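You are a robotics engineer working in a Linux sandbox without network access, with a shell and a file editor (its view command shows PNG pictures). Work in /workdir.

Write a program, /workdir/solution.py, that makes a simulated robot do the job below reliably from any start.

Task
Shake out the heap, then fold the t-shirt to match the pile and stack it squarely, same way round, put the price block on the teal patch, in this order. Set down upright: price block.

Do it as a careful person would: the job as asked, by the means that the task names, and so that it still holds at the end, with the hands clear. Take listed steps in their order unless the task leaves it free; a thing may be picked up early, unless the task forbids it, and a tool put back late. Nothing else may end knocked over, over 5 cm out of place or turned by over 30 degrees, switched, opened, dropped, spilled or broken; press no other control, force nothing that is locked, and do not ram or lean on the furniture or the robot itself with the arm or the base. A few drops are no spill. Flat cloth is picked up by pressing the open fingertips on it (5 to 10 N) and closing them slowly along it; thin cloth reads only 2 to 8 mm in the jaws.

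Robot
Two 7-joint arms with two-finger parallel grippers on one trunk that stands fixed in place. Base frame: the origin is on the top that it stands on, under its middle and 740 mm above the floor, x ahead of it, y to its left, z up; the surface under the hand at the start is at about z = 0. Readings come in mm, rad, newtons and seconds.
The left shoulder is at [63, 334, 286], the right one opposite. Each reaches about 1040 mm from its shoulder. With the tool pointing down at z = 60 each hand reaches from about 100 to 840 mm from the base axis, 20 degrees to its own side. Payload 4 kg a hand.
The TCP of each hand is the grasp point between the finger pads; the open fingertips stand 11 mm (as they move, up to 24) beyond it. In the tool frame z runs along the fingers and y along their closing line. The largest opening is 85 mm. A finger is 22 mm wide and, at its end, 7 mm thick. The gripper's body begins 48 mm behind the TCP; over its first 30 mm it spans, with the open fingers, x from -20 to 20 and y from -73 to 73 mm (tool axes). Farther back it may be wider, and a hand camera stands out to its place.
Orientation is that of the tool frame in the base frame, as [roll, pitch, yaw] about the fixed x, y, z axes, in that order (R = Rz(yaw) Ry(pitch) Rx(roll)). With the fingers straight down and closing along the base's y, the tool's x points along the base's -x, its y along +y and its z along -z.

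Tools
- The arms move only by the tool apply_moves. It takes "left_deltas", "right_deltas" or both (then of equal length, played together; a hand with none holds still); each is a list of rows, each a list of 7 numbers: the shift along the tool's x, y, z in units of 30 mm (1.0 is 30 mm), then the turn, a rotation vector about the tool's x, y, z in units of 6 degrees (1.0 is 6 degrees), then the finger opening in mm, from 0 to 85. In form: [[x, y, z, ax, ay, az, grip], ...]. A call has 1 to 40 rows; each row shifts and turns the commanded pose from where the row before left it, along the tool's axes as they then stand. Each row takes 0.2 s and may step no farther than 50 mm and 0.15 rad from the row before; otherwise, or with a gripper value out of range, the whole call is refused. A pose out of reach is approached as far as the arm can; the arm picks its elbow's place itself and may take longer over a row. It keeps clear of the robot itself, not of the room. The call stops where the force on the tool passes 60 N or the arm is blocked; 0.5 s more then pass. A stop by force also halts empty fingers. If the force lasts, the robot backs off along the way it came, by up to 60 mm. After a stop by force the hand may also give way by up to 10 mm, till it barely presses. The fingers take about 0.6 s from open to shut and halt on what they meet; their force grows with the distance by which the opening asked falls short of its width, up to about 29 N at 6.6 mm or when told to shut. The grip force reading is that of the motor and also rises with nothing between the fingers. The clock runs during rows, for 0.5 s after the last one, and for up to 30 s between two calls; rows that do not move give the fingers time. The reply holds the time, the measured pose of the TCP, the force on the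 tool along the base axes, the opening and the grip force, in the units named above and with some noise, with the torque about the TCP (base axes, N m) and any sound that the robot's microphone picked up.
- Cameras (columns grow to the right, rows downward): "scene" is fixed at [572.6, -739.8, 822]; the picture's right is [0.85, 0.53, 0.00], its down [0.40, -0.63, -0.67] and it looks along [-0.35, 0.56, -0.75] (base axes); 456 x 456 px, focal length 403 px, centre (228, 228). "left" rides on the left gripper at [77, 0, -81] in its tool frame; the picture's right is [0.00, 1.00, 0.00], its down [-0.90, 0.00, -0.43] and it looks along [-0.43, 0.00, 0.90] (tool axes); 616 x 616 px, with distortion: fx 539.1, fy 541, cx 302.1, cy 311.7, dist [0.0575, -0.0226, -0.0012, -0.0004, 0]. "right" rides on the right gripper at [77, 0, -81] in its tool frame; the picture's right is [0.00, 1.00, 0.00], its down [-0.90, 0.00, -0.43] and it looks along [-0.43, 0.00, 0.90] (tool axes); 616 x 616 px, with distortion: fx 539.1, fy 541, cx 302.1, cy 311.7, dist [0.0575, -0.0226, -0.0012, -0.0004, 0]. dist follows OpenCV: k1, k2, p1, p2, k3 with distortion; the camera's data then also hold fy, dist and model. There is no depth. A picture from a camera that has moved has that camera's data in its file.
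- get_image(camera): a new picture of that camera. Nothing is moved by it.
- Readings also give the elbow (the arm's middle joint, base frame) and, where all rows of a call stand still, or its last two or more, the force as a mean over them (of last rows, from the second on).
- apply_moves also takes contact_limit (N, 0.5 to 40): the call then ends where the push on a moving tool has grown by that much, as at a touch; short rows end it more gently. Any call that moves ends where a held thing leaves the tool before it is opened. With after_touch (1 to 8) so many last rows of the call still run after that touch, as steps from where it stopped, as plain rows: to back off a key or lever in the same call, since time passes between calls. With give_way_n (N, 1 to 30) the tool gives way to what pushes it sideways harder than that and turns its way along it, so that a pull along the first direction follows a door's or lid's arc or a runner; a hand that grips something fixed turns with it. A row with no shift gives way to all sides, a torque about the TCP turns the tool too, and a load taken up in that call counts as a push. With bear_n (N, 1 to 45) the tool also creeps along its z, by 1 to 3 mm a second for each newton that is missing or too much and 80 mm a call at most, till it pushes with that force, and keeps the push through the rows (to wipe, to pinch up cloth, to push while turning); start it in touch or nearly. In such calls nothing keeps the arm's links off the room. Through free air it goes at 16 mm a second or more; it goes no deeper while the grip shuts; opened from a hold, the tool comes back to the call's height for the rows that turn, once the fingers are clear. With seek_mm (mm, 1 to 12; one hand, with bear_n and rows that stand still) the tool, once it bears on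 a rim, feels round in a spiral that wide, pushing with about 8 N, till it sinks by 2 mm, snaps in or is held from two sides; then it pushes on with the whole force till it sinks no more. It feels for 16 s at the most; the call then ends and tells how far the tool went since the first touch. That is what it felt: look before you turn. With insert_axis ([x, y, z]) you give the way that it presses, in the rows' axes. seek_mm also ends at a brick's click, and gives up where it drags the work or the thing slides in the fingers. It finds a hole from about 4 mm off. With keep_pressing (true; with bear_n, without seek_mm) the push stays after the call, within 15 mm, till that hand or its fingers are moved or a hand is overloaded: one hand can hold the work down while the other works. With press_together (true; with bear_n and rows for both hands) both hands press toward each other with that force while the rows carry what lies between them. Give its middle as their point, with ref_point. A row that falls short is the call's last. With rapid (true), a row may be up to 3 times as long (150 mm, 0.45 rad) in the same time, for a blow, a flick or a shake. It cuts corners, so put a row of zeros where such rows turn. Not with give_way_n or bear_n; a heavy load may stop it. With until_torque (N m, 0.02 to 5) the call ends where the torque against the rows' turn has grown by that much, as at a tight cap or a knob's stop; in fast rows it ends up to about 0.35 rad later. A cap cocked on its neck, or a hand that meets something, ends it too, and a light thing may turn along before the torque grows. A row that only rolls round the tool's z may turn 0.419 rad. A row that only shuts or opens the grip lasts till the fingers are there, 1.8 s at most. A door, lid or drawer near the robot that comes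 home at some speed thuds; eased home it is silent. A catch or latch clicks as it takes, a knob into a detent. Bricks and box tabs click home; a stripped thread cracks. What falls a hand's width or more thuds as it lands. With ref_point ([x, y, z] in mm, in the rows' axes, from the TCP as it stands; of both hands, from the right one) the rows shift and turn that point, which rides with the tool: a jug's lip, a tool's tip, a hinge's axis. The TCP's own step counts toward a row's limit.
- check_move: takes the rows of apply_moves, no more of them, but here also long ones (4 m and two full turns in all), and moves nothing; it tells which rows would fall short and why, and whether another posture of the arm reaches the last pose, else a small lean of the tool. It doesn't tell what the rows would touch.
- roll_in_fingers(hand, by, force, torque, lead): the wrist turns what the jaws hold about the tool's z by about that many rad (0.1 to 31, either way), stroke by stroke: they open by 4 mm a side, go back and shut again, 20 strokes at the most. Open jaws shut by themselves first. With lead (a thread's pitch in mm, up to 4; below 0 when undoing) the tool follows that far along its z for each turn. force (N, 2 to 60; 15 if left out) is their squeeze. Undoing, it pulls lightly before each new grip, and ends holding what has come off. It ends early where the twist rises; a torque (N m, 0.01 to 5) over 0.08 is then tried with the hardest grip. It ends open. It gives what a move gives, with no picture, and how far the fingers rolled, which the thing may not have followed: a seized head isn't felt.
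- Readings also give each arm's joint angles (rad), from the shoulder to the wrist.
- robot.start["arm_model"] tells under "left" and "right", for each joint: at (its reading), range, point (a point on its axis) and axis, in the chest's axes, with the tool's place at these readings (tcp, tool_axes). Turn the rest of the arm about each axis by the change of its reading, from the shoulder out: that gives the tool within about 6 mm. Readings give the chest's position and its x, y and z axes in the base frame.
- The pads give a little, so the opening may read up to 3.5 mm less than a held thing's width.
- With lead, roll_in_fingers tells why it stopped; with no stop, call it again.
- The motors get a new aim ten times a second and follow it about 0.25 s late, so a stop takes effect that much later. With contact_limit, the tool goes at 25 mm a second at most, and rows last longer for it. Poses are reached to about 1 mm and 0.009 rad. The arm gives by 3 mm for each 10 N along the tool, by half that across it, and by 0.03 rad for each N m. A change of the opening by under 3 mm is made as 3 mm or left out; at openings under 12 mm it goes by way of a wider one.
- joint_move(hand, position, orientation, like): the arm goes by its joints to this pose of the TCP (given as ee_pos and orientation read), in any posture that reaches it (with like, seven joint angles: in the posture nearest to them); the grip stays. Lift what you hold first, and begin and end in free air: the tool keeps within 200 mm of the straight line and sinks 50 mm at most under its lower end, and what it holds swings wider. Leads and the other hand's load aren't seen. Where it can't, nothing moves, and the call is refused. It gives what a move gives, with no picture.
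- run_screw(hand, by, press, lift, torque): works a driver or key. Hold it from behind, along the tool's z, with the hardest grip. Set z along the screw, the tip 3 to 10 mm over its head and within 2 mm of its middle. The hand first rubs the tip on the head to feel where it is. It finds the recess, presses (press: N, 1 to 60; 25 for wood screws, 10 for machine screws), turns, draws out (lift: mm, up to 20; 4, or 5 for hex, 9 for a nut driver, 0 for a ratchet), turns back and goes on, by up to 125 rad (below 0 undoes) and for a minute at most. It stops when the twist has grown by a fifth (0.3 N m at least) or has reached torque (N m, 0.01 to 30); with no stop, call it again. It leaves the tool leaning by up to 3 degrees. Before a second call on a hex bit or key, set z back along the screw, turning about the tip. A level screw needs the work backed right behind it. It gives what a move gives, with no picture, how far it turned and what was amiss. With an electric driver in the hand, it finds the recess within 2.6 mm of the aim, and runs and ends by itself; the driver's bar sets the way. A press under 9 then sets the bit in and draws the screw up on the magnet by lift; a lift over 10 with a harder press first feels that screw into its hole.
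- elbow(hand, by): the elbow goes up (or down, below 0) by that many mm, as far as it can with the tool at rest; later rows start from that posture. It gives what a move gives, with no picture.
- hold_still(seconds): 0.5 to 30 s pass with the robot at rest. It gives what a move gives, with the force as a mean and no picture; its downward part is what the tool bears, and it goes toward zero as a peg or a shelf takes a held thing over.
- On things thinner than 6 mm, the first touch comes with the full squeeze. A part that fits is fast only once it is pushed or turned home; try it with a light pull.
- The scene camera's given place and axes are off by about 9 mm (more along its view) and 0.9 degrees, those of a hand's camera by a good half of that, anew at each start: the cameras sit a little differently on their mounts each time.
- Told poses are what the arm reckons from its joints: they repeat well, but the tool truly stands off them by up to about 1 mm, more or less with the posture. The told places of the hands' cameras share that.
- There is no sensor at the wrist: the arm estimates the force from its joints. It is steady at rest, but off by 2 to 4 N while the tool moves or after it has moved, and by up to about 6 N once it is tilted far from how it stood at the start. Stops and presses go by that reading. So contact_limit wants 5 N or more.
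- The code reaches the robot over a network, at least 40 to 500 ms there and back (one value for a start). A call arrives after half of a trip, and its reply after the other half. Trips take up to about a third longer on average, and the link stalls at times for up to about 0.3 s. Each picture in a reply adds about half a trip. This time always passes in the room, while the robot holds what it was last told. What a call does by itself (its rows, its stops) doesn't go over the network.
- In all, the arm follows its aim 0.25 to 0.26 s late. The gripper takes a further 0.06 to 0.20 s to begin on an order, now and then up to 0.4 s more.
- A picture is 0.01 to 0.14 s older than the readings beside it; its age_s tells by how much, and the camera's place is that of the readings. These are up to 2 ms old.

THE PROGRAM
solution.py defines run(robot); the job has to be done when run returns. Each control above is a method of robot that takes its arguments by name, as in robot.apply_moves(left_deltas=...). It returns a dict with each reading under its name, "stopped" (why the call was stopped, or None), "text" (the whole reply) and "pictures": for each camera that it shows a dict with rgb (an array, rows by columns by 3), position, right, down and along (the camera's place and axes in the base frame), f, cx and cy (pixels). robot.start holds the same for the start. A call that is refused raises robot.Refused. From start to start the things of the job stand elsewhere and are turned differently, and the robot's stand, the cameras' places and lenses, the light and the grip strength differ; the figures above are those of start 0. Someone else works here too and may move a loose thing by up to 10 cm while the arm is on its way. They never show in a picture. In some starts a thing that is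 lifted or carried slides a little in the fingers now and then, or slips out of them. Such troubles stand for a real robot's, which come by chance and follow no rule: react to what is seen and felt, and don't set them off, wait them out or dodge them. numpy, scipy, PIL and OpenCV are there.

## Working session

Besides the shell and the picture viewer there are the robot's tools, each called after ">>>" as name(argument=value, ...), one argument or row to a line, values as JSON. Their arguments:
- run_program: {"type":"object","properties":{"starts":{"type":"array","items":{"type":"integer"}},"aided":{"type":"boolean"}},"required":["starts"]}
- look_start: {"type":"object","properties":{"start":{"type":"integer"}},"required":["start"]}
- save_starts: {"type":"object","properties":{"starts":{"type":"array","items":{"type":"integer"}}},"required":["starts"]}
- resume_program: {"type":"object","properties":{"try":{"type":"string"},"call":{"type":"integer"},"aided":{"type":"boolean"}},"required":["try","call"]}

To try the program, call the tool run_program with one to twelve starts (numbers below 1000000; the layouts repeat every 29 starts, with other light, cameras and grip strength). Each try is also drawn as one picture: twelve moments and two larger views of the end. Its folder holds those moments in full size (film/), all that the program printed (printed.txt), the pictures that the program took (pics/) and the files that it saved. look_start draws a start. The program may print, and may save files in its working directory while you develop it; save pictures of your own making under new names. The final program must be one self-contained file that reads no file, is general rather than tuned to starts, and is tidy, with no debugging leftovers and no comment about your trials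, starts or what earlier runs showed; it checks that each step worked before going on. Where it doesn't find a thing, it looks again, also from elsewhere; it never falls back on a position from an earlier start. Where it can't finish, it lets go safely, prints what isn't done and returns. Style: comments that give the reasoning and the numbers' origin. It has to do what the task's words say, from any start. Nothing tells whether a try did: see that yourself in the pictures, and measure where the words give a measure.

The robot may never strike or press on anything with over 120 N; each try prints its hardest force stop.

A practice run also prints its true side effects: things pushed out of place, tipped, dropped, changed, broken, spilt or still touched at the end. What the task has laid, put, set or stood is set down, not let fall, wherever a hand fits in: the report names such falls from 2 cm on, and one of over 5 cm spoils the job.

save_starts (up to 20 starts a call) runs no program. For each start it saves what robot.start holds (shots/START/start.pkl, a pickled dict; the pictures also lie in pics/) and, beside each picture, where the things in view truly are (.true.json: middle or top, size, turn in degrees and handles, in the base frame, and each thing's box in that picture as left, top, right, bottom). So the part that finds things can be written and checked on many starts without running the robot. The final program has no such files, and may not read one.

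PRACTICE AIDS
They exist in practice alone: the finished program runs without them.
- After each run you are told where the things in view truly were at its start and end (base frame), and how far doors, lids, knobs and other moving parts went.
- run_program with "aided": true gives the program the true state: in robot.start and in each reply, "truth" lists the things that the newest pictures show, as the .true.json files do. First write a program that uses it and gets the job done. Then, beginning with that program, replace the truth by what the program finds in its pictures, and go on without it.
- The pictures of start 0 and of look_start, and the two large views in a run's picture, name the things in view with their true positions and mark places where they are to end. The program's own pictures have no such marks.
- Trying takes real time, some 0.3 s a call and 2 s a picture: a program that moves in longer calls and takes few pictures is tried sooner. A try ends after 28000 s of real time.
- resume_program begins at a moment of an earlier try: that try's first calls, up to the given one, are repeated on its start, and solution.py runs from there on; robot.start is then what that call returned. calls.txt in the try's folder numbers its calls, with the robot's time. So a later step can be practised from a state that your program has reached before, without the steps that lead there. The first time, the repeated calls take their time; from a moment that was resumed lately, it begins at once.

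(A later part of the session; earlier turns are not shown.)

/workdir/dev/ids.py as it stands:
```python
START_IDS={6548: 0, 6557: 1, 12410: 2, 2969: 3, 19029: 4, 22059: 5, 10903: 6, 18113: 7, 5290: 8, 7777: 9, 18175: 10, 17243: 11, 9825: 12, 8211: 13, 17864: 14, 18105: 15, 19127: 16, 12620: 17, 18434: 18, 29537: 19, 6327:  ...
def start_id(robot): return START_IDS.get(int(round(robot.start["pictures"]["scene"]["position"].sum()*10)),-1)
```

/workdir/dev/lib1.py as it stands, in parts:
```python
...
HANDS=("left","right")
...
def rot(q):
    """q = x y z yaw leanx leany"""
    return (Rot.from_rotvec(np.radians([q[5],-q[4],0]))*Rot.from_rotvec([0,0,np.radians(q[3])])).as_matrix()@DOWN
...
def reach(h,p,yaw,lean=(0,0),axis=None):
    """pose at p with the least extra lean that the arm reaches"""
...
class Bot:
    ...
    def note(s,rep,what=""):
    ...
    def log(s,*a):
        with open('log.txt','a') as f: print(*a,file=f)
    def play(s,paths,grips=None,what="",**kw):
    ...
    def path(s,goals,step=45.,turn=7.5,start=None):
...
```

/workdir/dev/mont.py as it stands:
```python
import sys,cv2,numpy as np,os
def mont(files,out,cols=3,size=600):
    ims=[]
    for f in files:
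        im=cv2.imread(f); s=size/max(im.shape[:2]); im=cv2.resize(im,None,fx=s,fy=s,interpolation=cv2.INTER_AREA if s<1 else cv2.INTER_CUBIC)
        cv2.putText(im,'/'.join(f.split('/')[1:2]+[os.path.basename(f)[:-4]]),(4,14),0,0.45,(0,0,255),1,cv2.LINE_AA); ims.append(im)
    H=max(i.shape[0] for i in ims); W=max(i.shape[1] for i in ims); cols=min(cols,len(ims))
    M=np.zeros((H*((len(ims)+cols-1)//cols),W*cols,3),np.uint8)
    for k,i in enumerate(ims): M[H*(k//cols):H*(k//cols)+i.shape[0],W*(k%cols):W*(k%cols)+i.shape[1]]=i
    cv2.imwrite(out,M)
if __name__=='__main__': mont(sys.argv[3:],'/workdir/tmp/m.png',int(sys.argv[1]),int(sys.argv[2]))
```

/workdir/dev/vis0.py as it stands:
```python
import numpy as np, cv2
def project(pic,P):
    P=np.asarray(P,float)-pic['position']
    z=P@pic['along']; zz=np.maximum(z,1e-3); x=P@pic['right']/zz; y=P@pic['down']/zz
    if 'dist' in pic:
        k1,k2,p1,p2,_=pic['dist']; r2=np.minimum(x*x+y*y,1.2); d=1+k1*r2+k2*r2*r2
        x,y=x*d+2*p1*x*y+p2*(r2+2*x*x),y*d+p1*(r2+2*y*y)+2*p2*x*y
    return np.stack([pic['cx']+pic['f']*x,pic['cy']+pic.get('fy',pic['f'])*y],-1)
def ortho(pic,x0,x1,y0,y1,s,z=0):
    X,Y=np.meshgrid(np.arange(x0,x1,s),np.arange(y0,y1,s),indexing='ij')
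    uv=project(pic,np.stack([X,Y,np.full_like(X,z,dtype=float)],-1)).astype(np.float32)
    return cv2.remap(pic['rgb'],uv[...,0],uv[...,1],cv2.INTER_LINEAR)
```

View /workdir/tmp/m.png

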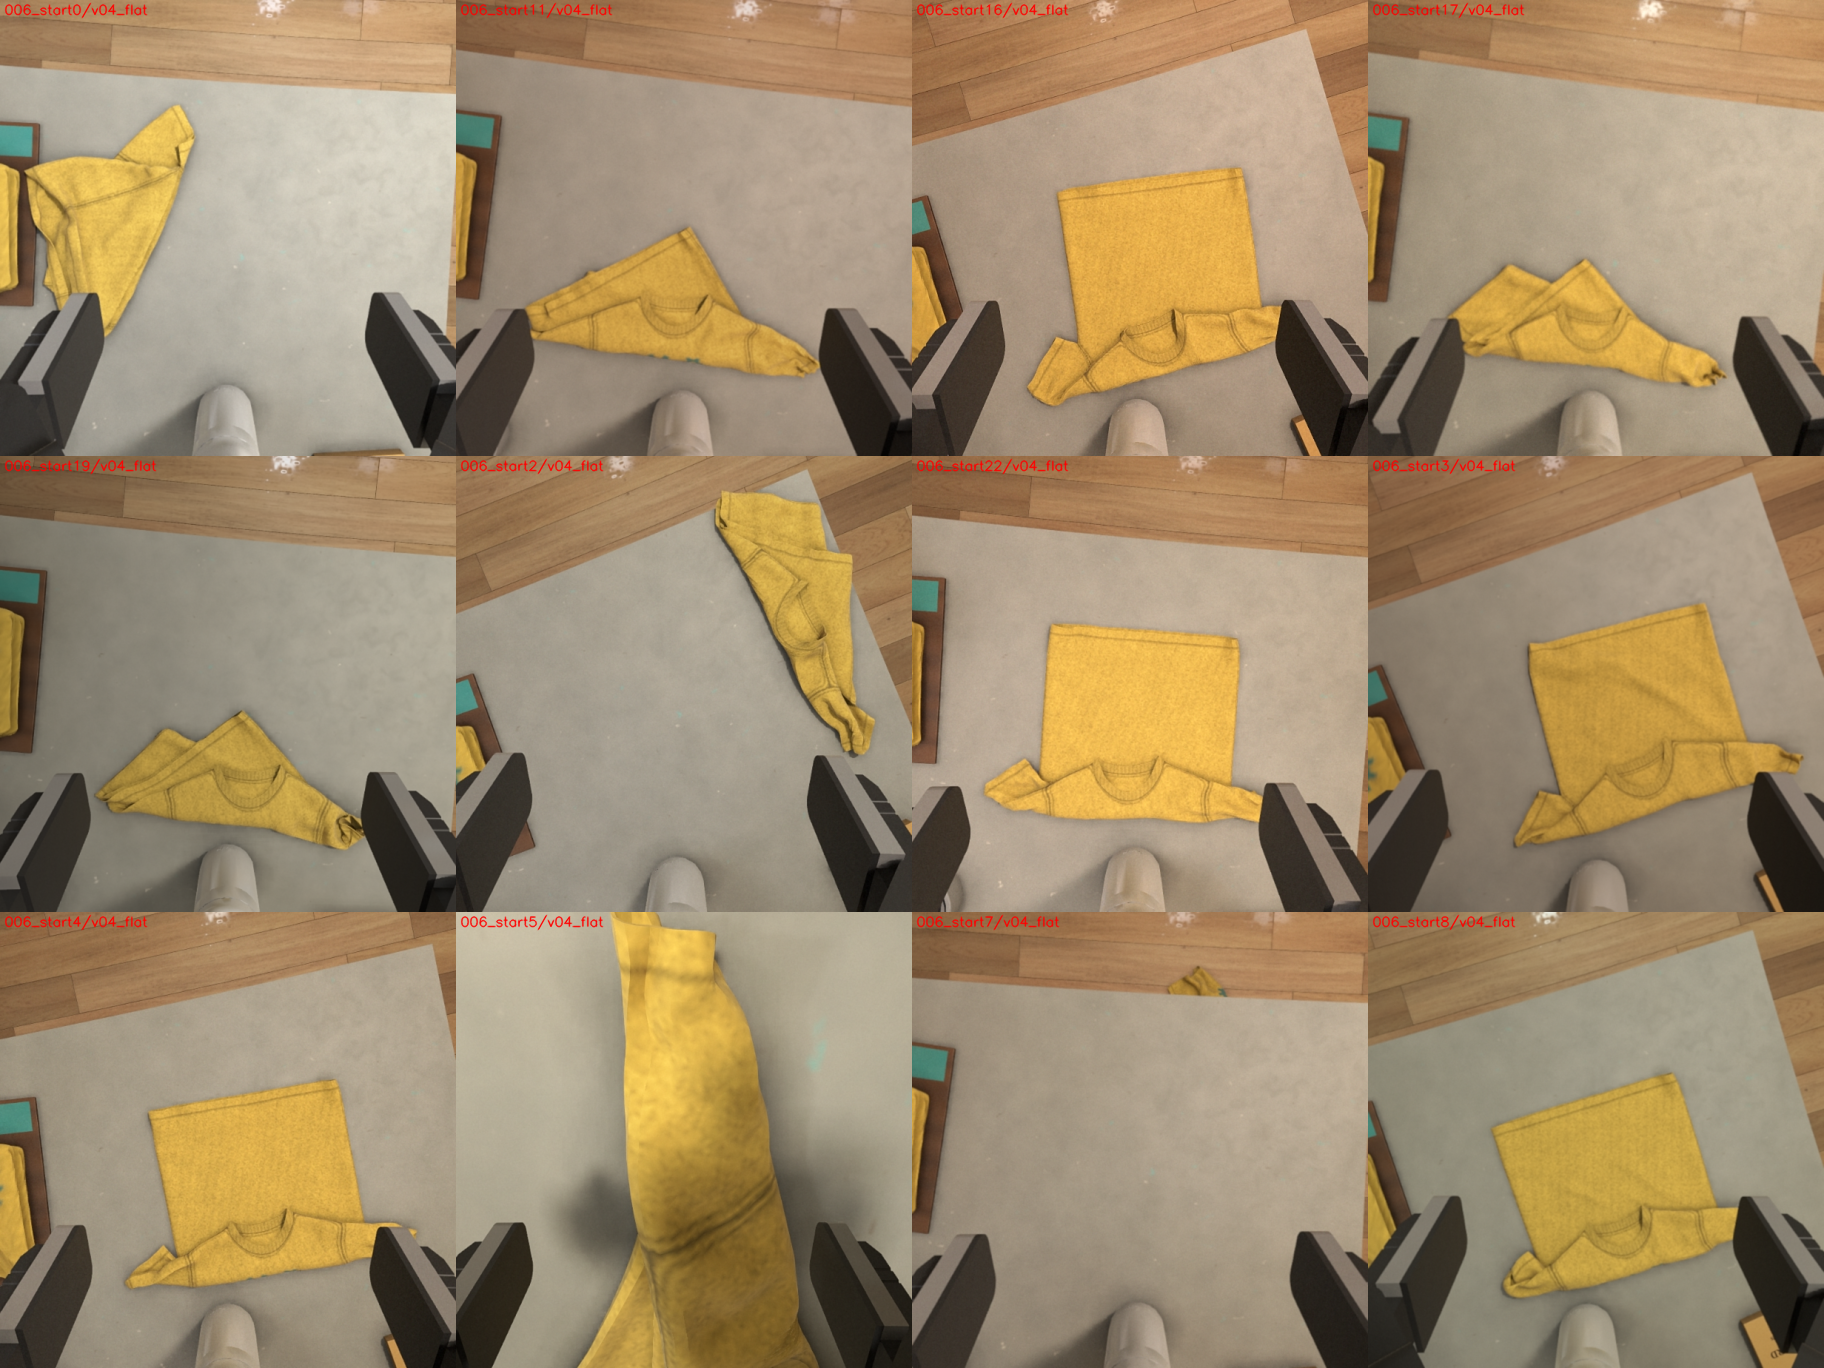

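```bash
cd /workdir; for s in 2 5 7 3 16; do echo == $s; cut -c1-230 runs/006_start$s/log.txt | grep -E "^#(3|4|5|9|10|12|14|15) "; done; grep -h "^#17" runs/006_start*/log.txt | cut -c1-20 | tr '\n' ' '
```

```text
== 2
#3 [  70s t=7.9] pinch  L[400, 100, 400, 100, 0, 0] f[-1, -1, -2] w=85.1 R[227, -551, 26, 93, 0, 0] f[0, 2, 6] w=3.3
#4 [ 120s t=10.9] lift  L[400, 100, 400, 100, 0, 0] f[-1, -1, -2] w=85.1 R[400, -301, 538, 93, 6, 1] f[0, -2, -3] w=3.3
#5 [ 190s t=15.3] lay  L[400, 100, 400, 100, 0, 0] f[-1, -1, -2] w=85.1 R[401, -762, 40, 93, 0, 0] f[-1, 2, 0] w=3.3
#9 [ 338s t=22.5] pinch  L[347, -465, 35, 100, 5, -27] f[0, 2, 9] w=8.9 R[401, -761, 41, 93, 0, 0] f[1, 1, 0] w=3.3
#10 [ 453s t=25.8] lift2 stopped in row 12 (left hand): the force on the tool passed its limit at 60 N (the reading L[396, -259, 446, 100, 11, -21] f[-1, 1, 1] w=0.0 R[403, -666, 446, 94, 0, 1] f[1, 1, 0] w=2.6
#12 [ 567s t=35.2] shake  L[394, -261, 442, 100, 10, -21] f[1, 0, 0] w=0.0 R[402, -667, 445, 94, 0, 1] f[0, 1, 0] w=2.6
#14 [ 690s t=42.6] drag  L[182, -247, 40, 101, 0, 0] f[-1, 0, 0] w=0.0 R[181, -676, 39, 93, 0, 0] f[0, 1, -2] w=2.6
#15 [ 715s t=45.0] open  L[180, -248, 41, 101, 0, 0] f[1, 0, -2] w=39.9 R[181, -676, 40, 93, 0, 0] f[0, 0, -1] w=39.9
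== 5
#3 [ 139s t=12.6] pinch  L[400, 100, 400, 100, 0, 0] f[0, 0, 0] w=85.2 R[192, -445, 28, 93, -2, 22] f[-1, 1, 8] w=4.3
#4 [ 207s t=16.8] lift  L[400, 100, 400, 100, 0, 0] f[0, 0, 0] w=85.2 R[397, -128, 539, 93, 7, 4] f[-1, 0, 0] w=2.9
#5 [ 290s t=21.8] lay  L[400, 100, 400, 100, 0, 0] f[0, 0, 0] w=85.2 R[403, -587, 39, 93, 0, 0] f[-1, 2, 2] w=3.1
#9 [ 393s t=28.6] pinch  L[369, -224, 423, 118, 12, -21] f[0, 2, 0] w=0.0 R[403, -587, 39, 93, 0, 0] f[-1, 2, 2] w=3.1
#10 [ 413s t=29.7] lift2  L[366, -221, 372, 118, 10, -17] f[1, 1, 1] w=0.0 R[401, -587, 71, 93, 0, 0] f[0, 0, 0] w=3.1 left hand out of reach, approached as far as the arm can: row 2 (row 2: the arm would meet the other arm; short
#12 [ 449s t=31.9] shake  L[406, -221, 373, 118, 10, -17] f[0, -1, 0] w=0.0 R[456, -588, 71, 93, 0, 0] f[0, 2, 0] w=3.1 left hand out of reach, approached as far as the arm can: row 1 (row 1: the arm would meet the other arm; shor
#14 [ 472s t=33.5] drag  L[430, -206, 380, 118, 11, -17] f[1, 0, 0] w=0.0 R[460, -585, 79, 93, 0, 0] f[-2, 0, 1] w=3.1 right hand out of reach, approached as far as the arm can: row 1 (row 1: the arm would meet the other arm; shor
#15 [ 498s t=36.0] open  L[430, -206, 380, 118, 11, -17] f[1, 0, 0] w=40.0 R[461, -586, 78, 93, 0, 0] f[-1, 0, 1] w=40.0
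== 7
#3 [  67s t=7.2] pinch  L[400, 100, 399, 100, 0, 0] f[0, 0, -2] w=85.1 R[224, -422, 28, 95, -2, 22] f[-2, 2, 9] w=3.3
#4 [ 121s t=10.2] lift  L[400, 100, 400, 100, 0, 0] f[1, 0, -2] w=85.1 R[401, -150, 536, 95, 7, 3] f[0, 2, -1] w=2.6
#5 [ 223s t=15.3] lay  L[400, 100, 399, 100, 0, 0] f[1, 0, -2] w=85.1 R[402, -590, 46, 95, 0, 0] f[0, 4, 2] w=2.6 right hand out of reach, approached as far as the arm can: row 19 (row 19: joint 1 at its end (1 is at the shoulder)
#9 [ 338s t=20.6] pinch  L[366, -231, 439, 117, 11, -21] f[0, 0, -1] w=36.3 R[402, -589, 45, 96, 0, 0] f[0, 2, 1] w=2.6 left hand out of reach, approached as far as the arm can: row 1 (row 1: the arm would meet the robot's body; s
#10 [ 367s t=22.0] lift2  L[366, -231, 439, 117, 11, -21] f[0, 1, -1] w=0.0 R[404, -592, 60, 96, 0, 0] f[0, 2, -1] w=2.6 left hand out of reach, approached as far as the arm can: row 1 (row 1: the arm would meet the other arm; sho
#12 [ 402s t=23.6] shake  L[387, -232, 439, 117, 11, -21] f[0, 1, -3] w=0.0 R[462, -594, 60, 96, 0, 0] f[0, 2, 1] w=2.6 left hand out of reach, approached as far as the arm can: row 1 (row 1: the arm would meet the other arm; shor
#14 [ 464s t=27.1] drag  L[613, -110, 440, 117, 21, -17] f[1, 0, -3] w=0.0 R[612, -534, 383, 95, 10, -4] f[-1, 1, 0] w=2.6 right hand out of reach, approached as far as the arm can: row 9 (row 9: joint 1 at its end (1 is at the sh
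#15 [ 514s t=28.6] open  L[613, -110, 440, 117, 21, -17] f[1, 0, -3] w=39.9 R[612, -533, 383, 95, 10, -4] f[-1, 1, 0] w=39.9
== 3
#3 [ 163s t=12.3] pinch  L[400, 100, 400, 100, 0, 0] f[0, 0, -2] w=85.1 R[278, -526, 26, 80, 0, 0] f[-2, 1, 7] w=5.9
#4 [ 214s t=15.3] lift  L[400, 100, 400, 100, 0, 0] f[0, 0, -2] w=85.1 R[397, -281, 540, 80, 6, 1] f[-2, -1, 0] w=3.3
#5 [ 293s t=19.8] lay  L[400, 100, 401, 100, 0, 0] f[0, -1, -2] w=85.1 R[400, -739, 38, 80, 0, 0] f[0, 0, 0] w=3.3
#9 [ 528s t=32.9] pinch  L[321, -370, 26, 103, 1, -6] f[1, 1, 7] w=4.4 R[400, -739, 39, 80, 0, 0] f[-1, -1, 0] w=3.3
#10 [ 595s t=36.7] lift2  L[400, -226, 442, 102, 10, -17] f[-2, 1, -1] w=4.4 R[402, -655, 449, 80, 0, 0] f[0, 0, 0] w=3.3
#12 [ 698s t=44.4] shake  L[400, -226, 443, 102, 10, -17] f[-2, 1, 0] w=4.4 R[401, -655, 449, 80, 0, 0] f[-2, 0, 0] w=3.3
#14 [ 765s t=50.3] drag  L[180, -225, 40, 103, 0, 0] f[1, -2, 0] w=4.4 R[179, -655, 41, 80, 0, 0] f[-1, -1, 0] w=3.3
#15 [ 778s t=51.9] open  L[180, -225, 41, 103, 0, 0] f[1, 0, 0] w=40.5 R[179, -656, 41, 80, 0, 0] f[-2, -2, 1] w=40.5
== 16
#3 [ 149s t=12.2] pinch  L[400, 100, 400, 100, 0, 0] f[0, -1, 1] w=85.1 R[229, -541, 26, 98, 0, 0] f[0, -1, 7] w=5.3
#4 [ 195s t=15.2] lift  L[400, 100, 400, 100, 0, 0] f[0, -1, 1] w=85.1 R[398, -262, 538, 98, 6, 1] f[1, -1, -1] w=3.6
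#5 [ 284s t=20.4] lay  L[400, 100, 400, 100, 0, 0] f[0, -1, 1] w=85.1 R[404, -721, 39, 98, 0, 0] f[1, 0, 1] w=3.6
#9 [ 526s t=32.5] pinch  L[351, -372, 31, 99, 2, -10] f[0, 2, 7] w=4.0 R[404, -720, 39, 98, 0, 0] f[0, 0, 0] w=3.6
#10 [ 580s t=35.3] lift2  L[399, -206, 446, 99, 9, -15] f[-1, -4, 0] w=2.3 R[401, -634, 450, 98, 0, 0] f[-1, 3, 0] w=3.6
#12 [ 661s t=41.0] shake  L[400, -206, 445, 99, 9, -15] f[0, -5, 0] w=2.3 R[400, -634, 450, 98, 0, 0] f[1, 3, 1] w=3.6
#14 [ 751s t=47.8] drag  L[182, -208, 41, 99, 0, 0] f[0, -5, 1] w=2.3 R[181, -640, 39, 98, 0, 0] f[0, 4, 0] w=3.3
#15 [ 772s t=50.1] open  L[179, -208, 39, 99, 0, 0] f[0, -2, 1] w=40.3 R[180, -643, 39, 98, 0, 0] f[0, 1, 0] w=40.3
#17 [ 824s t=None] l #17 [ 703s t=None] l #17 [ 788s t=None] l #17 [ 788s t=None] l #17 [ 700s t=None] l #17 [ 732s t=None] l #17 [ 727s t=None] l #17 [ 792s t=None] l #17 [ 678s t=None] l #17 [ 504s t=None] l #17 [ 533s t=None] l #17 [ 727s t=None] l 
```

```bash
cd /workdir; python3 dev/mont.py 4 400 runs/006_start7/film/0[0-7]*.png runs/006_start5/film/0[0-7]*.png; cp tmp/m.png tmp/m0.png;  python3 dev/mont.py 4 400 runs/006_start*/v*_cone.png
```

```text
(no output)
```

View /workdir/tmp/m0.png

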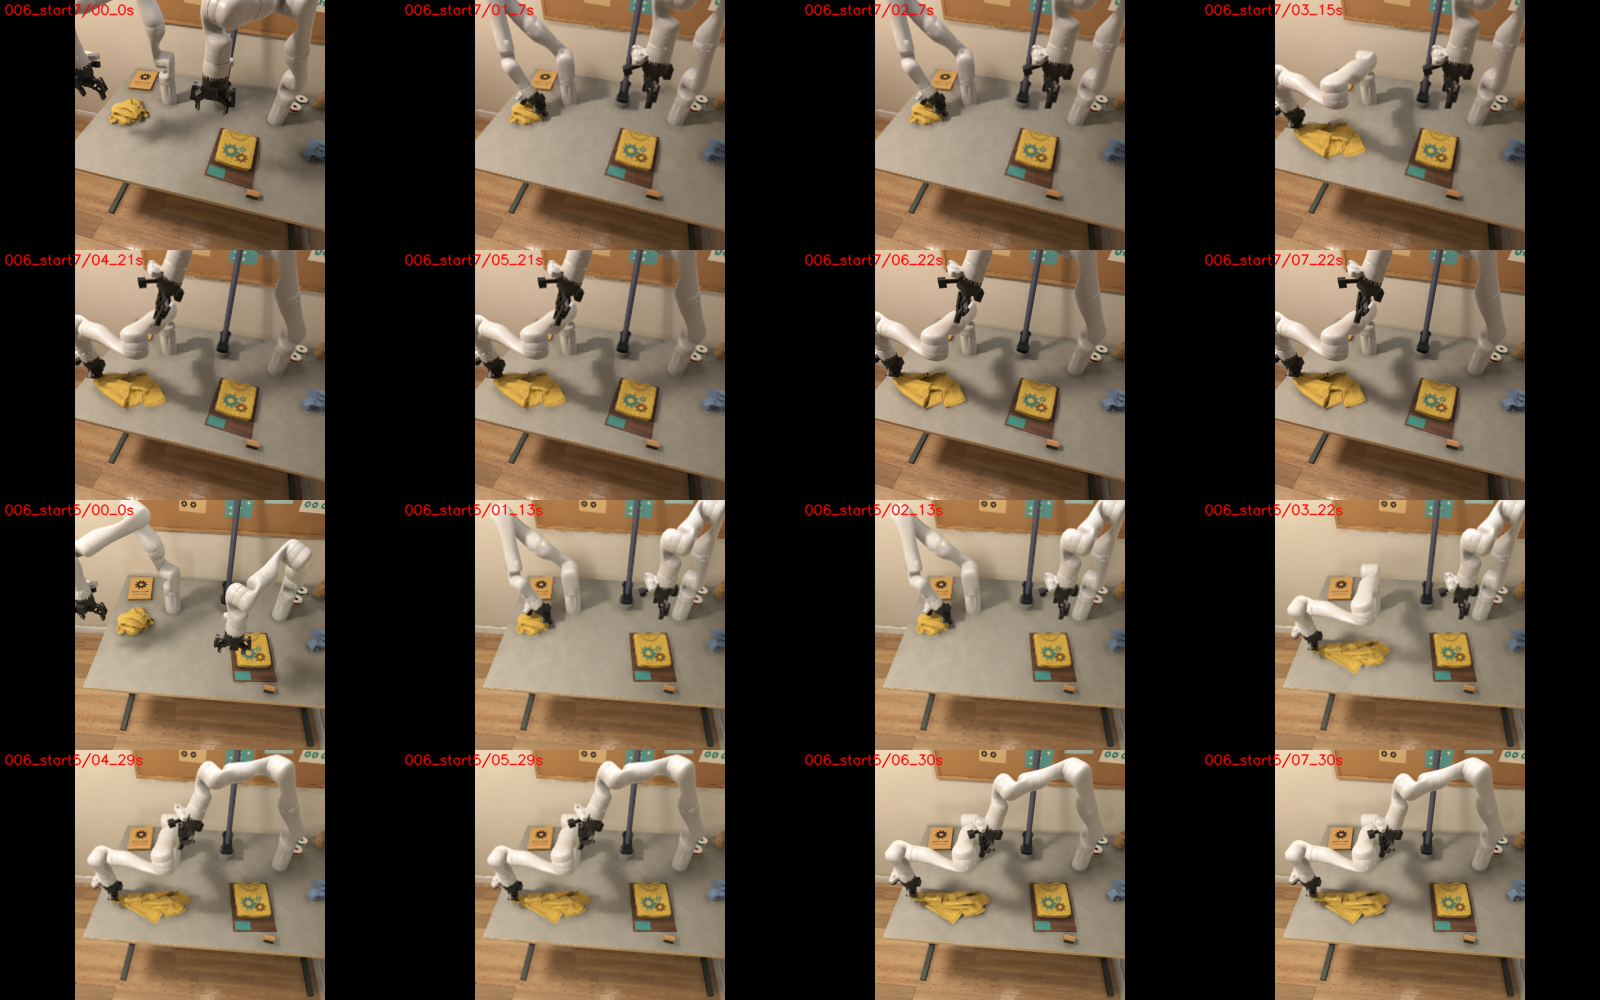

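View /workdir/tmp/m.png

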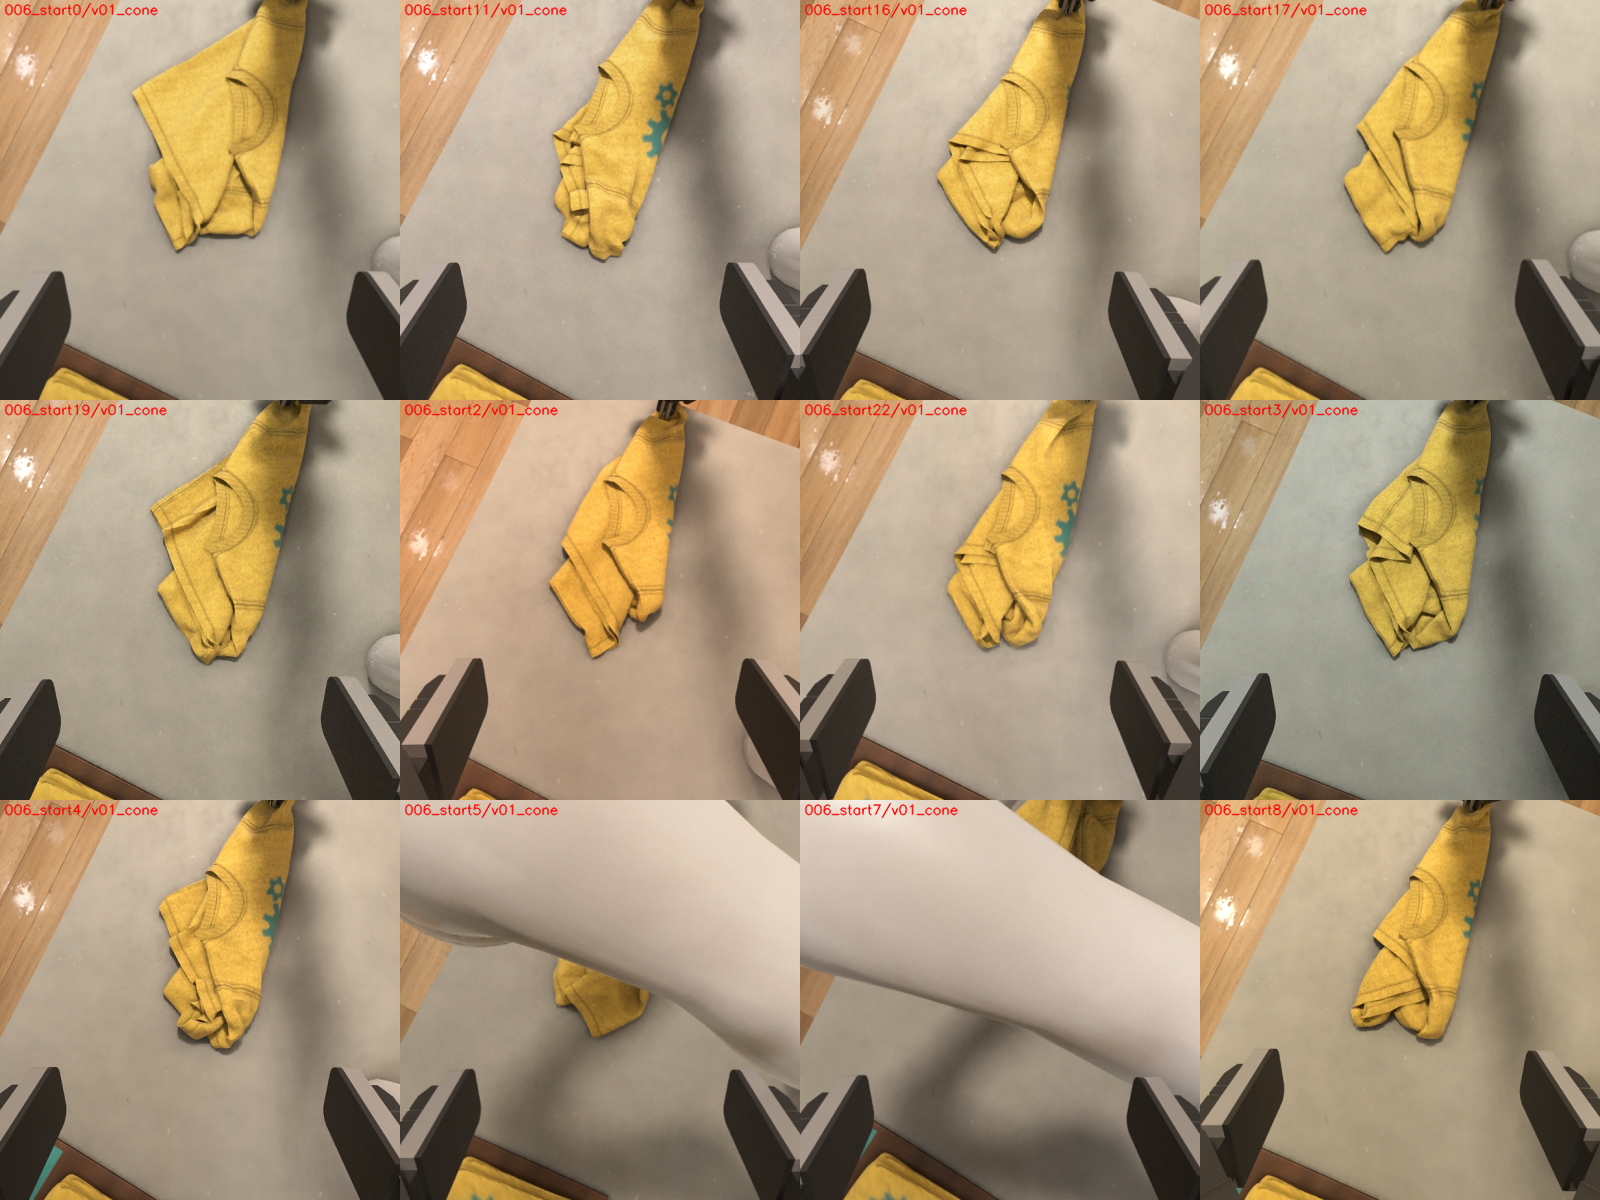

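```bash
cd /workdir/dev; cat > e4.py <<'EOF'
def run(robot):
    b=Bot(robot); sid=start_id(robot); data=[]
    def J(tag):
        print(tag,b.last['time'],*[f"{h[0]} {np.round(b.q[h]).astype(int).tolist()} j{np.round(np.degrees(b.last[h+'_joint angles'])).astype(int).tolist()} e{np.round(b.last[h+'_elbow']).astype(int).tolist()}" for h in ['right']],
          *[l for l in b.last.get('text','').split('\n') if ':' not in l[:26] and 'allow a turn' not in l])
    def go(tag,fast=False,**k):
        j0={h:b.last[h+'_joint angles'] for h in HANDS}
        P=b.path({h:[np.array(v,float)] for h,v in k.items()},*((80,14) if fast else ()))
        b.play(P,**({'rapid':True} if fast else {})); J(tag+' n=%d'%len(list(P.values())[0]))
        data.append((j0,P,{h:b.last[h+'_joint angles'] for h in HANDS}))
    fast=sid==2
    J('start')
    go('a',fast,right=reach('right',[300,-450,250],95),left=reach('left',[400,200,400],100))
    go('b',fast,right=reach('right',[192,-445,130],95))
    go('c',fast,right=reach('right',[192,-445,300],95))
    go('d',fast,right=reach('right',[400,-130,540],95))
    go('e',fast,right=reach('right',[400,-390,200],95))
    go('f',fast,right=reach('right',[400,-590,130],95))
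    b.note(robot.elbow(hand='right',by=300)); J('elbow')
    go('g',fast,right=reach('right',[400,-390,200],95))
    go('h',fast,right=reach('right',[400,-390,200],275))
    go('i',fast,right=[170,-360,60,180,-30,0])
    go('j',fast,right=[150,-360,40,180,-35,0])
    go('k',fast,right=[400,-500,450,180,0,50])
    go('l',fast,right=[400,-300,550,180,0,50])
    go('m',fast,right=[400,-600,140,180,0,20])
    q=np.array([450,-250,200,170,0,0.])
    try:
        b.note(robot.joint_move(hand='right',position=q[:3].tolist(),orientation=Rot.from_matrix(rot(q)).as_euler('xyz').tolist(),like=[0.2,0.5,0,1.7,0,0.9,0])); J('joint_move')
    except robot.Refused as e: print(e)
    for name,d in [('x',[50,0,0,0,0,0]),('y',[0,50,0,0,0,0]),('z',[0,0,50,0,0,0]),('lean',[50,0,0,0,9,0]),('bigx',[110,0,0,0,0,0])]:
        q=b.q['right']; P=[q+np.array(d)*s for s in [1,0,1,0,1,0,1,0]]
        b.play({'right':P},rapid=True); J('shake'+name)
    b.play({'right':[b.q['right']]},{'right':36}); J('grip36')
    b.play({'right':[b.q['right']]},{'right':0}); J('grip0')
    b.play({'right':[b.q['right']]*3},{'right':[36,36,36]}); J('grip36x3')
    b.play({'right':[b.q['right']+[0,0,.3*i,0,0,0] for i in range(1,6)]},{'right':[27,18,9,0,0]}); J('slow'); print(b.last['right_gripper_width'])
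    print(robot.check_move(right_deltas=[[0,0,-30,0,0,0,30]]))
    pickle.dump(data,open('data.pkl','wb'))
EOF
cat lib1.py ids.py e4.py > ../solution.py
```

```text
(no output)
```

>>> run_program(
  starts=[2,3],
)

```text
start 2: the program ran to its end; ended at 54 s after 25 calls; force stops 0; side effects: none; picture: runs/007_start2/film.png
truly, at the start (base frame, mm): rumpled yellow t-shirt middle [233.0, -649.0, 28.0], its own corners (two of the hem, then the upper outer ends) [[298.0, -661.0, 2.0], [261.0, -577.0, 2.0], [228.0, -553.0, 1.0], [285.0, -727.0, 1.0]], the middle of its top edge [132.0, -639.0, 2.0], 20% lying open; price block middle [545.0, 137.0, 17.0], turned 86.0 degrees; teal patch top [490.0, -97.0, 6.0], turned 87.0 degrees; folded yellow t-shirt middle [342.0, -28.0, 37.0], turned 88.0 degrees; folded yellow t-shirt middle [335.0, -27.0, 16.0], turned 87.0 degrees; shirt board middle [370.0, -31.0, 3.0], turned 87.0 degrees
truly, at the end (base frame, mm): rumpled yellow t-shirt middle [233.0, -649.0, 28.0], its own corners (two of the hem, then the upper outer ends) [[298.0, -661.0, 2.0], [261.0, -577.0, 2.0], [228.0, -553.0, 1.0], [285.0, -727.0, 1.0]], the middle of its top edge [132.0, -639.0, 2.0], 20% lying open; price block middle [545.0, 137.0, 17.0], turned 86.0 degrees; teal patch top [490.0, -97.0, 6.0], turned 87.0 degrees; folded yellow t-shirt middle [342.0, -28.0, 37.0], turned 88.0 degrees; shirt board middle [370.0, -31.0, 3.0], turned 87.0 degrees; folded yellow t-shirt middle [335.0, -27.0, 16.0], turned 87.0 degrees
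0, -34] e[121, -341, 702]
c n=3 5.1 r [192, -445, 301, 95, 0, 0] j[-5, -22, 23, 123, 8, 77, -61] e[-93, -323, 678]
d n=6 7.1 r [400, -129, 538, 95, 7, 4] j[15, 12, -22, 52, 6, 110, -120] e[140, -314, 699]
e n=6 9.9 r [401, -389, 200, 95, 0, 0] j[-13, 13, -4, 114, 1, 53, -76] e[150, -357, 696]
f n=3 11.3 r [401, -591, 131, 95, 0, 0] j[-35, 28, 3, 105, -2, 47, -46] e[221, -450, 656]
elbow 12.2 r [401, -590, 131, 95, 0, 0] j[-35, 28, 3, 105, -2, 47, -46] e[221, -449, 656] right hand out of reach, approached as far as the arm can: row 1
g n=3 14.3 r [399, -392, 200, 95, 0, 0] j[-10, 13, 0, 114, 0, 54, -74] e[150, -352, 696]
h n=13 18.4 r [400, -389, 200, 275, 0, 0] j[-62, 30, -73, 113, 33, 62, 69] e[148, -514, 654]
i n=8 20.6 r [169, -359, 61, 180, -30, 0] j[-12, 33, -6, 140, 10, 38, -5] e[283, -381, 639]
j n=1 21.5 r [150, -360, 40, 180, -35, 0] j[-11, 40, -5, 140, 11, 35, -5] e[326, -386, 607]
k n=7 24.6 r [399, -499, 451, 180, 0, 50] j[-71, 37, -47, 58, -20, 117, 20] e[133, -569, 625]
l n=3 25.9 r [400, -299, 551, 180, 0, 50] j[-66, 19, -53, 67, -36, 111, 2] e[106, -451, 686]
m n=7 28.7 r [399, -598, 138, 180, 0, 20] j[-69, 43, -36, 89, 8, 68, 34] e[155, -598, 596]
joint_move 34.3 r [450, -250, 200, 170, 0, 0] j[22, 19, 13, 105, -5, 56, -16] e[190, -284, 684]
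shakex 36.6 r [450, -250, 200, 170, 0, 0] j[21, 19, 12, 105, -5, 56, -16] e[190, -286, 684]
shakey 39.0 r [450, -250, 200, 170, 0, 0] j[20, 19, 12, 105, -4, 56, -17] e[191, -287, 683]
shakez 41.3 r [450, -250, 201, 170, 0, 0] j[21, 19, 13, 105, -5, 57, -16] e[190, -285, 683]
shakelean 43.5 r [450, -250, 201, 170, 0, 0] j[21, 19, 12, 105, -5, 56, -17] e[190, -287, 684]
shakebigx 47.3 r [450, -250, 200, 170, 0, 0] j[22, 19, 14, 105, -5, 56, -16] e[190, -283, 683]
grip36 48.6 r [450, -250, 199, 170, 0, 0] j[22, 19, 14, 105, -5, 57, -16] e[191, -283, 683]
grip0 49.8 r [450, -250, 199, 170, 0, 0] j[22, 19, 14, 105, -5, 57, -16] e[191, -283, 683]
grip36x3 51.5 r [450, -250, 199, 170, 0, 0] j[22, 19, 14, 105, -5, 57, -16] e[191, -283, 683]
slow 53.4 r [450, -250, 202, 170, 0, 0] j[22, 19, 14, 105, -5, 57, -16] e[189, -283, 684]
0.0
{'stopped': None, 'text': 'right hand would fall short: row 1 (row 1: joint 6 at its end (1 is at the shoulder); short by 575.0 mm and 0.0 rad; no clear posture reaches the last pose from here)', 'right hand would fall short': 'row 1 (row 1: joint 6 at its end (1 is at the shoulder); short by 575.0 mm and 0.0 rad; no clear posture reaches the last pose from here)', 'pictures': {}}

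start 3: the program ran to its end; ended at 66 s after 25 calls; force stops 0; side effects: none; picture: runs/007_start3/film.png
truly, at the start (base frame, mm): rumpled yellow t-shirt middle [262.0, -625.0, 28.0], its own corners (two of the hem, then the upper outer ends) [[322.0, -651.0, 2.0], [306.0, -561.0, 2.0], [279.0, -529.0, 1.0], [294.0, -712.0, 1.0]], the middle of its top edge [166.0, -591.0, 2.0], 21% lying open; price block middle [561.0, 94.0, 17.0], turned 91.0 degrees; teal patch top [496.0, -63.0, 6.0], turned 93.0 degrees; folded yellow t-shirt middle [341.0, -10.0, 37.0], turned 94.0 degrees; folded yellow t-shirt middle [332.0, -13.0, 16.0], turned 93.0 degrees; shirt board middle [370.0, -10.0, 3.0], turned 93.0 degrees
truly, at the end (base frame, mm): rumpled yellow t-shirt middle [262.0, -625.0, 28.0], its own corners (two of the hem, then the upper outer ends) [[322.0, -651.0, 2.0], [306.0, -561.0, 2.0], [279.0, -529.0, 1.0], [294.0, -712.0, 1.0]], the middle of its top edge [166.0, -591.0, 2.0], 21% lying open; price block middle [561.0, 94.0, 17.0], turned 91.0 degrees; teal patch top [496.0, -63.0, 6.0], turned 93.0 degrees; folded yellow t-shirt middle [341.0, -10.0, 37.0], turned 94.0 degrees; shirt board middle [370.0, -10.0, 3.0], turned 93.0 degrees; folded yellow t-shirt middle [332.0, -13.0, 16.0], turned 93.0 degrees
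2, -360, 704]
c n=4 6.5 r [193, -444, 301, 95, 0, 0] j[-28, -18, 8, 122, 3, 76, -50] e[-58, -272, 686]
d n=10 9.9 r [400, -131, 542, 95, 7, 4] j[2, 13, -43, 51, 12, 111, -124] e[153, -334, 696]
e n=10 13.4 r [398, -389, 198, 95, 0, 0] j[-32, 15, -26, 113, 8, 54, -83] e[146, -390, 693]
f n=5 15.8 r [401, -589, 131, 95, 0, 0] j[-51, 30, -20, 105, 13, 48, -60] e[187, -497, 651]
elbow 17.3 r [401, -589, 131, 95, 0, 0] j[-40, 28, -4, 105, 3, 47, -50] e[210, -463, 656] right hand out of reach, approached as far as the arm can: row 1
g n=5 19.9 r [400, -392, 198, 95, 0, 0] j[-17, 13, -7, 114, 2, 53, -76] e[148, -363, 696]
h n=25 25.6 r [400, -390, 201, 275, 0, 0] j[-45, 18, -44, 113, 15, 55, 89] e[142, -422, 688]
i n=14 29.2 r [169, -358, 61, 180, -30, 0] j[-15, 33, -11, 140, 12, 38, -8] e[281, -394, 638]
j n=1 30.2 r [151, -360, 40, 180, -35, 0] j[-13, 41, -8, 140, 14, 36, -10] e[325, -395, 606]
k n=12 33.6 r [399, -501, 450, 180, 0, 50] j[-72, 38, -48, 58, -19, 118, 19] e[132, -574, 621]
l n=5 35.3 r [400, -298, 550, 180, 0, 50] j[-66, 19, -54, 67, -36, 110, 2] e[105, -452, 686]
m n=12 39.2 r [400, -599, 139, 180, 0, 20] j[-69, 43, -36, 89, 8, 67, 34] e[156, -597, 597]
joint_move 44.2 r [450, -250, 201, 170, 0, 0] j[21, 19, 13, 105, -5, 57, -17] e[191, -285, 683]
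shakex 46.5 r [450, -250, 201, 170, 0, 0] j[21, 19, 12, 105, -5, 57, -17] e[190, -287, 684]
shakey 48.8 r [450, -250, 200, 170, 0, 0] j[21, 19, 13, 105, -5, 57, -16] e[191, -285, 683]
shakez 51.8 r [449, -250, 200, 170, 0, 0] j[21, 19, 12, 105, -5, 57, -17] e[191, -287, 683]
shakelean 54.1 r [450, -250, 200, 170, 0, 0] j[22, 19, 14, 105, -5, 56, -16] e[189, -284, 684]
shakebigx 58.5 r [451, -250, 200, 170, 0, 0] j[22, 19, 14, 105, -6, 56, -16] e[190, -284, 683]
grip36 60.6 r [449, -250, 200, 170, 0, 0] j[22, 19, 14, 105, -5, 56, -16] e[189, -284, 684]
grip0 61.9 r [450, -250, 200, 170, 0, 0] j[22, 19, 14, 105, -5, 56, -16] e[190, -284, 684]
grip36x3 63.5 r [450, -250, 200, 170, 0, 0] j[22, 19, 14, 105, -5, 56, -16] e[190, -284, 684]
slow 66.0 r [450, -250, 201, 170, 0, 0] j[22, 19, 14, 105, -5, 57, -16] e[189, -284, 684]
0.0
{'stopped': None, 'text': 'right hand would fall short: row 1 (row 1: joint 6 at its end (1 is at the shoulder); short by 575.0 mm and 0.0 rad; no clear posture reaches the last pose from here)', 'right hand would fall short': 'row 1 (row 1: joint 6 at its end (1 is at the shoulder); short by 575.0 mm and 0.0 rad; no clear posture reaches the last pose from here)', 'pictures': {}}
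```

```bash
cd /workdir/dev; cat > kin.py <<'EOF'
import numpy as np, pickle
from scipy.spatial.transform import Rotation as Rot
AM=pickle.load(open('/workdir/shots/0/start.pkl','rb'))['arm_model']
def rodr(a,t):
    K=np.array([[0,-a[2],a[1]],[a[2],0,-a[0]],[-a[1],a[0],0]]); return np.eye(3)+np.sin(t)*K+(1-np.cos(t))*K@K
def fk(h,j):
    m=AM[h]; R=np.eye(3); t=np.array([0,0,285.9]); pts=[]; axs=[]
    for i in range(7):
        p=np.array(m['point'][i]); a=np.array(m['axis'][i]); a=a/np.linalg.norm(a)
        pts.append(R@p+t); axs.append(R@a)
        Q=rodr(a,j[i]-m['at'][i]); t=t+R@(p-Q@p); R=R@Q
    return R@np.array(m['tcp'])+t, R@np.array(m['tool_axes']).T, np.array(pts), np.array(axs)
def ik(h,j,p,R,k=0.0,its=30):
    j=np.array(j,float); lo,hi=np.array(AM[h]['range']).T
    for _ in range(its):
        tp,tR,pts,axs=fk(h,j)
        e=np.r_[(p-tp)/1000,Rot.from_matrix(R@tR.T).as_rotvec()*.3]
        if np.linalg.norm(e)<2e-4: break
        J=np.vstack([np.cross(axs,(tp-pts)/1000).T,axs.T*.3])
        free=np.ones(7,bool)
        for _ in range(2):
            Jf=J*free; d=Jf.T@np.linalg.solve(Jf@Jf.T+1e-4*np.eye(6),e)
            free&=~(((j+d>hi)&(j>hi-1e-3))|((j+d<lo)&(j<lo+1e-3)))
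        d*=min(1,.2/np.abs(d).max())
        j=np.clip(j+d,lo,hi)
    return j,np.linalg.norm(e)*1000
EOF
python3 - <<'EOF'
exec(open('lib1.py').read()); from kin import *
for s in (2,3):
  for j0,P,j1 in pickle.load(open(f'../runs/007_start{s}/data.pkl','rb')):
    j=j0['right']
    for q in P['right']: j,e=ik('right',j,q[:3],rot(q))
    print(np.round(np.degrees(j)).astype(int),np.round(np.degrees(j1['right'])).astype(int),round(e,1))
EOF
```

```text
[  9  -3  35 120   2  62 -60] [  8  -3  34 120   2  62 -60] 0.0
[ -3   8  44 142  -7  40 -33] [ -4   8  42 142  -7  40 -34] 0.0
[  5 -23  28 123  11  78 -66] [ -5 -22  23 123   8  77 -61] 0.1
[  14   11  -23   52    6  110 -120] [  15   12  -22   52    6  110 -120] 0.0
[-14  13  -5 114   1  54 -76] [-13  13  -4 114   1  53 -76] 0.1
[-36  28   2 105  -2  46 -46] [-35  28   3 105  -2  47 -46] 0.1
[-11  13   0 114   0  54 -75] [-10  13   0 114   0  54 -74] 0.1
[-36  15 -32 113  10  54  94] [-62  30 -73 113  33  62  69] 0.0
[-28  37 -29 139  26  42 -25] [-12  33  -6 140  10  38  -5] 0.1
[-10  40  -5 140  11  35  -6] [-11  40  -5 140  11  35  -5] 0.0
[-73  39 -51  58 -18 117  17] [-71  37 -47  58 -20 117  20] 0.1
[-66  18 -53  67 -36 110   3] [-66  19 -53  67 -36 111   2] 0.1
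[-69  43 -35  89   8  68  34] [-69  43 -36  89   8  68  34] 0.0
[-22  -1   5 119   0  62 -58] [-20  -1   6 120   0  62 -58] 0.0
[-29   7  14 141  -2  40 -40] [-29   7  14 142  -2  40 -40] 0.0
[-26 -19  10 122   3  76 -50] [-28 -18   8 122   3  76 -50] 0.0
[   0   14  -47   51   13  111 -125] [   2   13  -43   51   12  111 -124] 0.1
[-33  15 -28 113   8  54 -84] [-32  15 -26 113   8  54 -83] 0.0
[-51  30 -19 105  13  47 -59] [-51  30 -20 105  13  48 -60] 0.0
[-18  13  -9 114   2  54 -78] [-17  13  -7 114   2  53 -76] 0.0
[-44  18 -42 113  14  55  90] [-45  18 -44 113  15  55  89] 0.1
[-15  34 -11 140  14  38  -9] [-15  33 -11 140  12  38  -8] 0.0
[-13  41  -9 140  14  36 -10] [-13  41  -8 140  14  36 -10] 0.0
[-73  38 -51  58 -18 117  18] [-72  38 -48  58 -19 118  19] 0.2
[-67  19 -54  67 -36 110   2] [-66  19 -54  67 -36 110   2] 0.0
[-69  43 -36  89   9  68  34] [-69  43 -36  89   8  67  34] 0.0
```

```bash
cd /workdir; python3 - <<'EOF'
import sys,glob; sys.path.insert(0,'dev')
from vis0 import *
import pickle,json
def ch(px):
    px=np.asarray(px,float).reshape(-1,3)+4
    return np.stack([np.log(px[:,0]/px[:,1]),np.log(px[:,1]/px[:,2])],1)
def samp(pic,P):
    uv=project(pic,P).round().astype(int); H,W,_=pic['rgb'].shape
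    ok=(uv[:,0]>=0)&(uv[:,0]<W)&(uv[:,1]>=0)&(uv[:,1]<H)
    return pic['rgb'][uv[ok,1],uv[ok,0]]
rs=np.random.RandomState(0)
def box(c,s): return np.array(c)+rs.uniform(-1,1,(300,3))*np.array(s)
for i in list(range(0,40,3)):
    if i in(10,39): continue
    s=pickle.load(open(f'shots/{i}/start.pkl','rb')); p=s['pictures']['scene']
    T={t['name']:t for t in json.load(open(f'shots/{i}/pics/000_scene.true.json'))['things']}
    if 'teal patch' not in T or 'price block' not in T: continue
    h=T['rumpled yellow t-shirt']['centre']; tp=np.array(T['teal patch']['top'])
    tab=samp(p,box([tp[0]-30,tp[1]-300,0],[80,150,0])); t0=np.median(ch(tab),0)
    out=[]
    for n,P in [('heap',box([h[0],h[1],40],[40,40,0])),('floor',box([500,-200,-740],[200,200,0])),('card',box([tp[0]-560,tp[1]-660,20],[30,30,0])),('teal',box(tp,[15,25,0])),('board',box(tp+[0,100,0],[12,25,0])),('block',box([*T['price block']['centre'][:2],34],[6,12,0]))]:
        x=samp(p,P)
        if len(x): out.append(f"{n} {np.round(np.median(ch(x),0)-t0,2)} {int(np.median(x[:,1]))}")
    print(i,np.median(tab,0).astype(int),*out)
# chroma plots of hand pictures
ims=[]
for f in sorted(glob.glob('runs/006_start*/look004*.pkl'))[:6]+glob.glob('runs/004*/look00[12]*.pkl'):
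    p,_=pickle.load(open(f,'rb')); c=ch(cv2.GaussianBlur(p['rgb'],(0,0),1)); t0=np.median(c[(np.abs(c[:,1])<.25)&(p['rgb'].reshape(-1,3)[:,1]>90)],0); c-=t0
    H,_,_=np.histogram2d(c[:,1],c[:,0],bins=[300,300],range=[[-.5,2.5],[-1,1]])
    im=cv2.applyColorMap(np.clip(np.log1p(H)*35,0,255).astype(np.uint8),cv2.COLORMAP_JET)
    for y in range(0,300,50): im[y,::4]=255
    for x in range(0,300,30): im[::4,x]=255
    ims.append(im)
cv2.imwrite('tmp/m.png',np.vstack([np.hstack(ims[:4]),np.hstack(ims[4:])]))
EOF
```

```text
0 [169 164 151] heap [0.15 0.65] 184 floor [0. 0.] 179 card [0.22 0.43] 160 teal [-0.64 -0.01] 139 board [0.31 0.26] 47 block [0.09 0.09] 121
3 [165 149 127] heap [0.15 0.65] 169 floor [-0.   -0.01] 165 teal [-0.23  0.01] 118 board [0.3  0.25] 57 block [0.02 0.02] 118
6 [184 169 152] heap [0.16 0.65] 174 floor [0.31 0.43] 49 card [0.03 0.04] 149 teal [-0.62 -0.  ] 141 board [0.31 0.24] 61 block [0.11 0.13] 128
9 [176 163 144] heap [0.17 0.7 ] 163 floor [0.06 0.05] 157 card [0.22 0.44] 156 teal [-0.67 -0.01] 145 board [0.3  0.24] 69 block [0.26 0.4 ] 131
12 [185 171 155] heap [0.15 0.64] 175 floor [0.26 0.34] 67 card [0.19 0.39] 174 teal [-0. -0.] 147 board [0.32 0.25] 68 block [0.01 0.05] 65
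15 [180 168 155] heap [0.14 0.62] 182 floor [0.01 0.01] 149 card [-0.02 -0.05] 218 teal [-0.63 -0.01] 151 board [0.24 0.13] 83 block [0.23 0.31] 147
18 [185 169 149] heap [0.11 0.56] 195 floor [0.23 0.27] 78 card [0.05 0.04] 169 teal [-0.62 -0.01] 118 board [0.22 0.12] 76 block [0.06 0.06] 140
21 [185 168 149] heap [0.16 0.66] 182 floor [0.25 0.28] 78 card [ 0.04 -0.01] 39 teal [-0.64 -0.01] 150 board [0.31 0.23] 67 block [0.27 0.39] 133
24 [156 145 133] heap [0.15 0.63] 149 floor [0.2  0.21] 111 card [0.21 0.42] 145 teal [-0.66  0.  ] 123 board [0.32 0.26] 58 block [0.05 0.04] 114
27 [181 164 141] heap [0.16 0.67] 151 floor [0.2  0.21] 111 card [0.2  0.42] 168 teal [-0.63 -0.01] 143 board [0.25 0.16] 75 block [0.11 0.12] 70
30 [220 209 184] heap [0.02 0.6 ] 236 floor [0.27 0.32] 73 card [0.12 0.42] 213 teal [-0.65 -0.01] 179 board [0.31 0.24] 82 block [0.27 0.41] 158
33 [178 164 140] heap [0.15 0.63] 180 floor [0.26 0.37] 55 card [0.19 0.29] 67 teal [-0.64 -0.01] 141 board [0.26 0.15] 73 block [0.26 0.36] 126
36 [164 153 138] heap [0.15 0.63] 134 floor [0.28 0.34] 55 card [0.14 0.34] 156 teal [-0.58 -0.  ] 128 board [0.32 0.22] 58 block [0.14 0.31] 24
```

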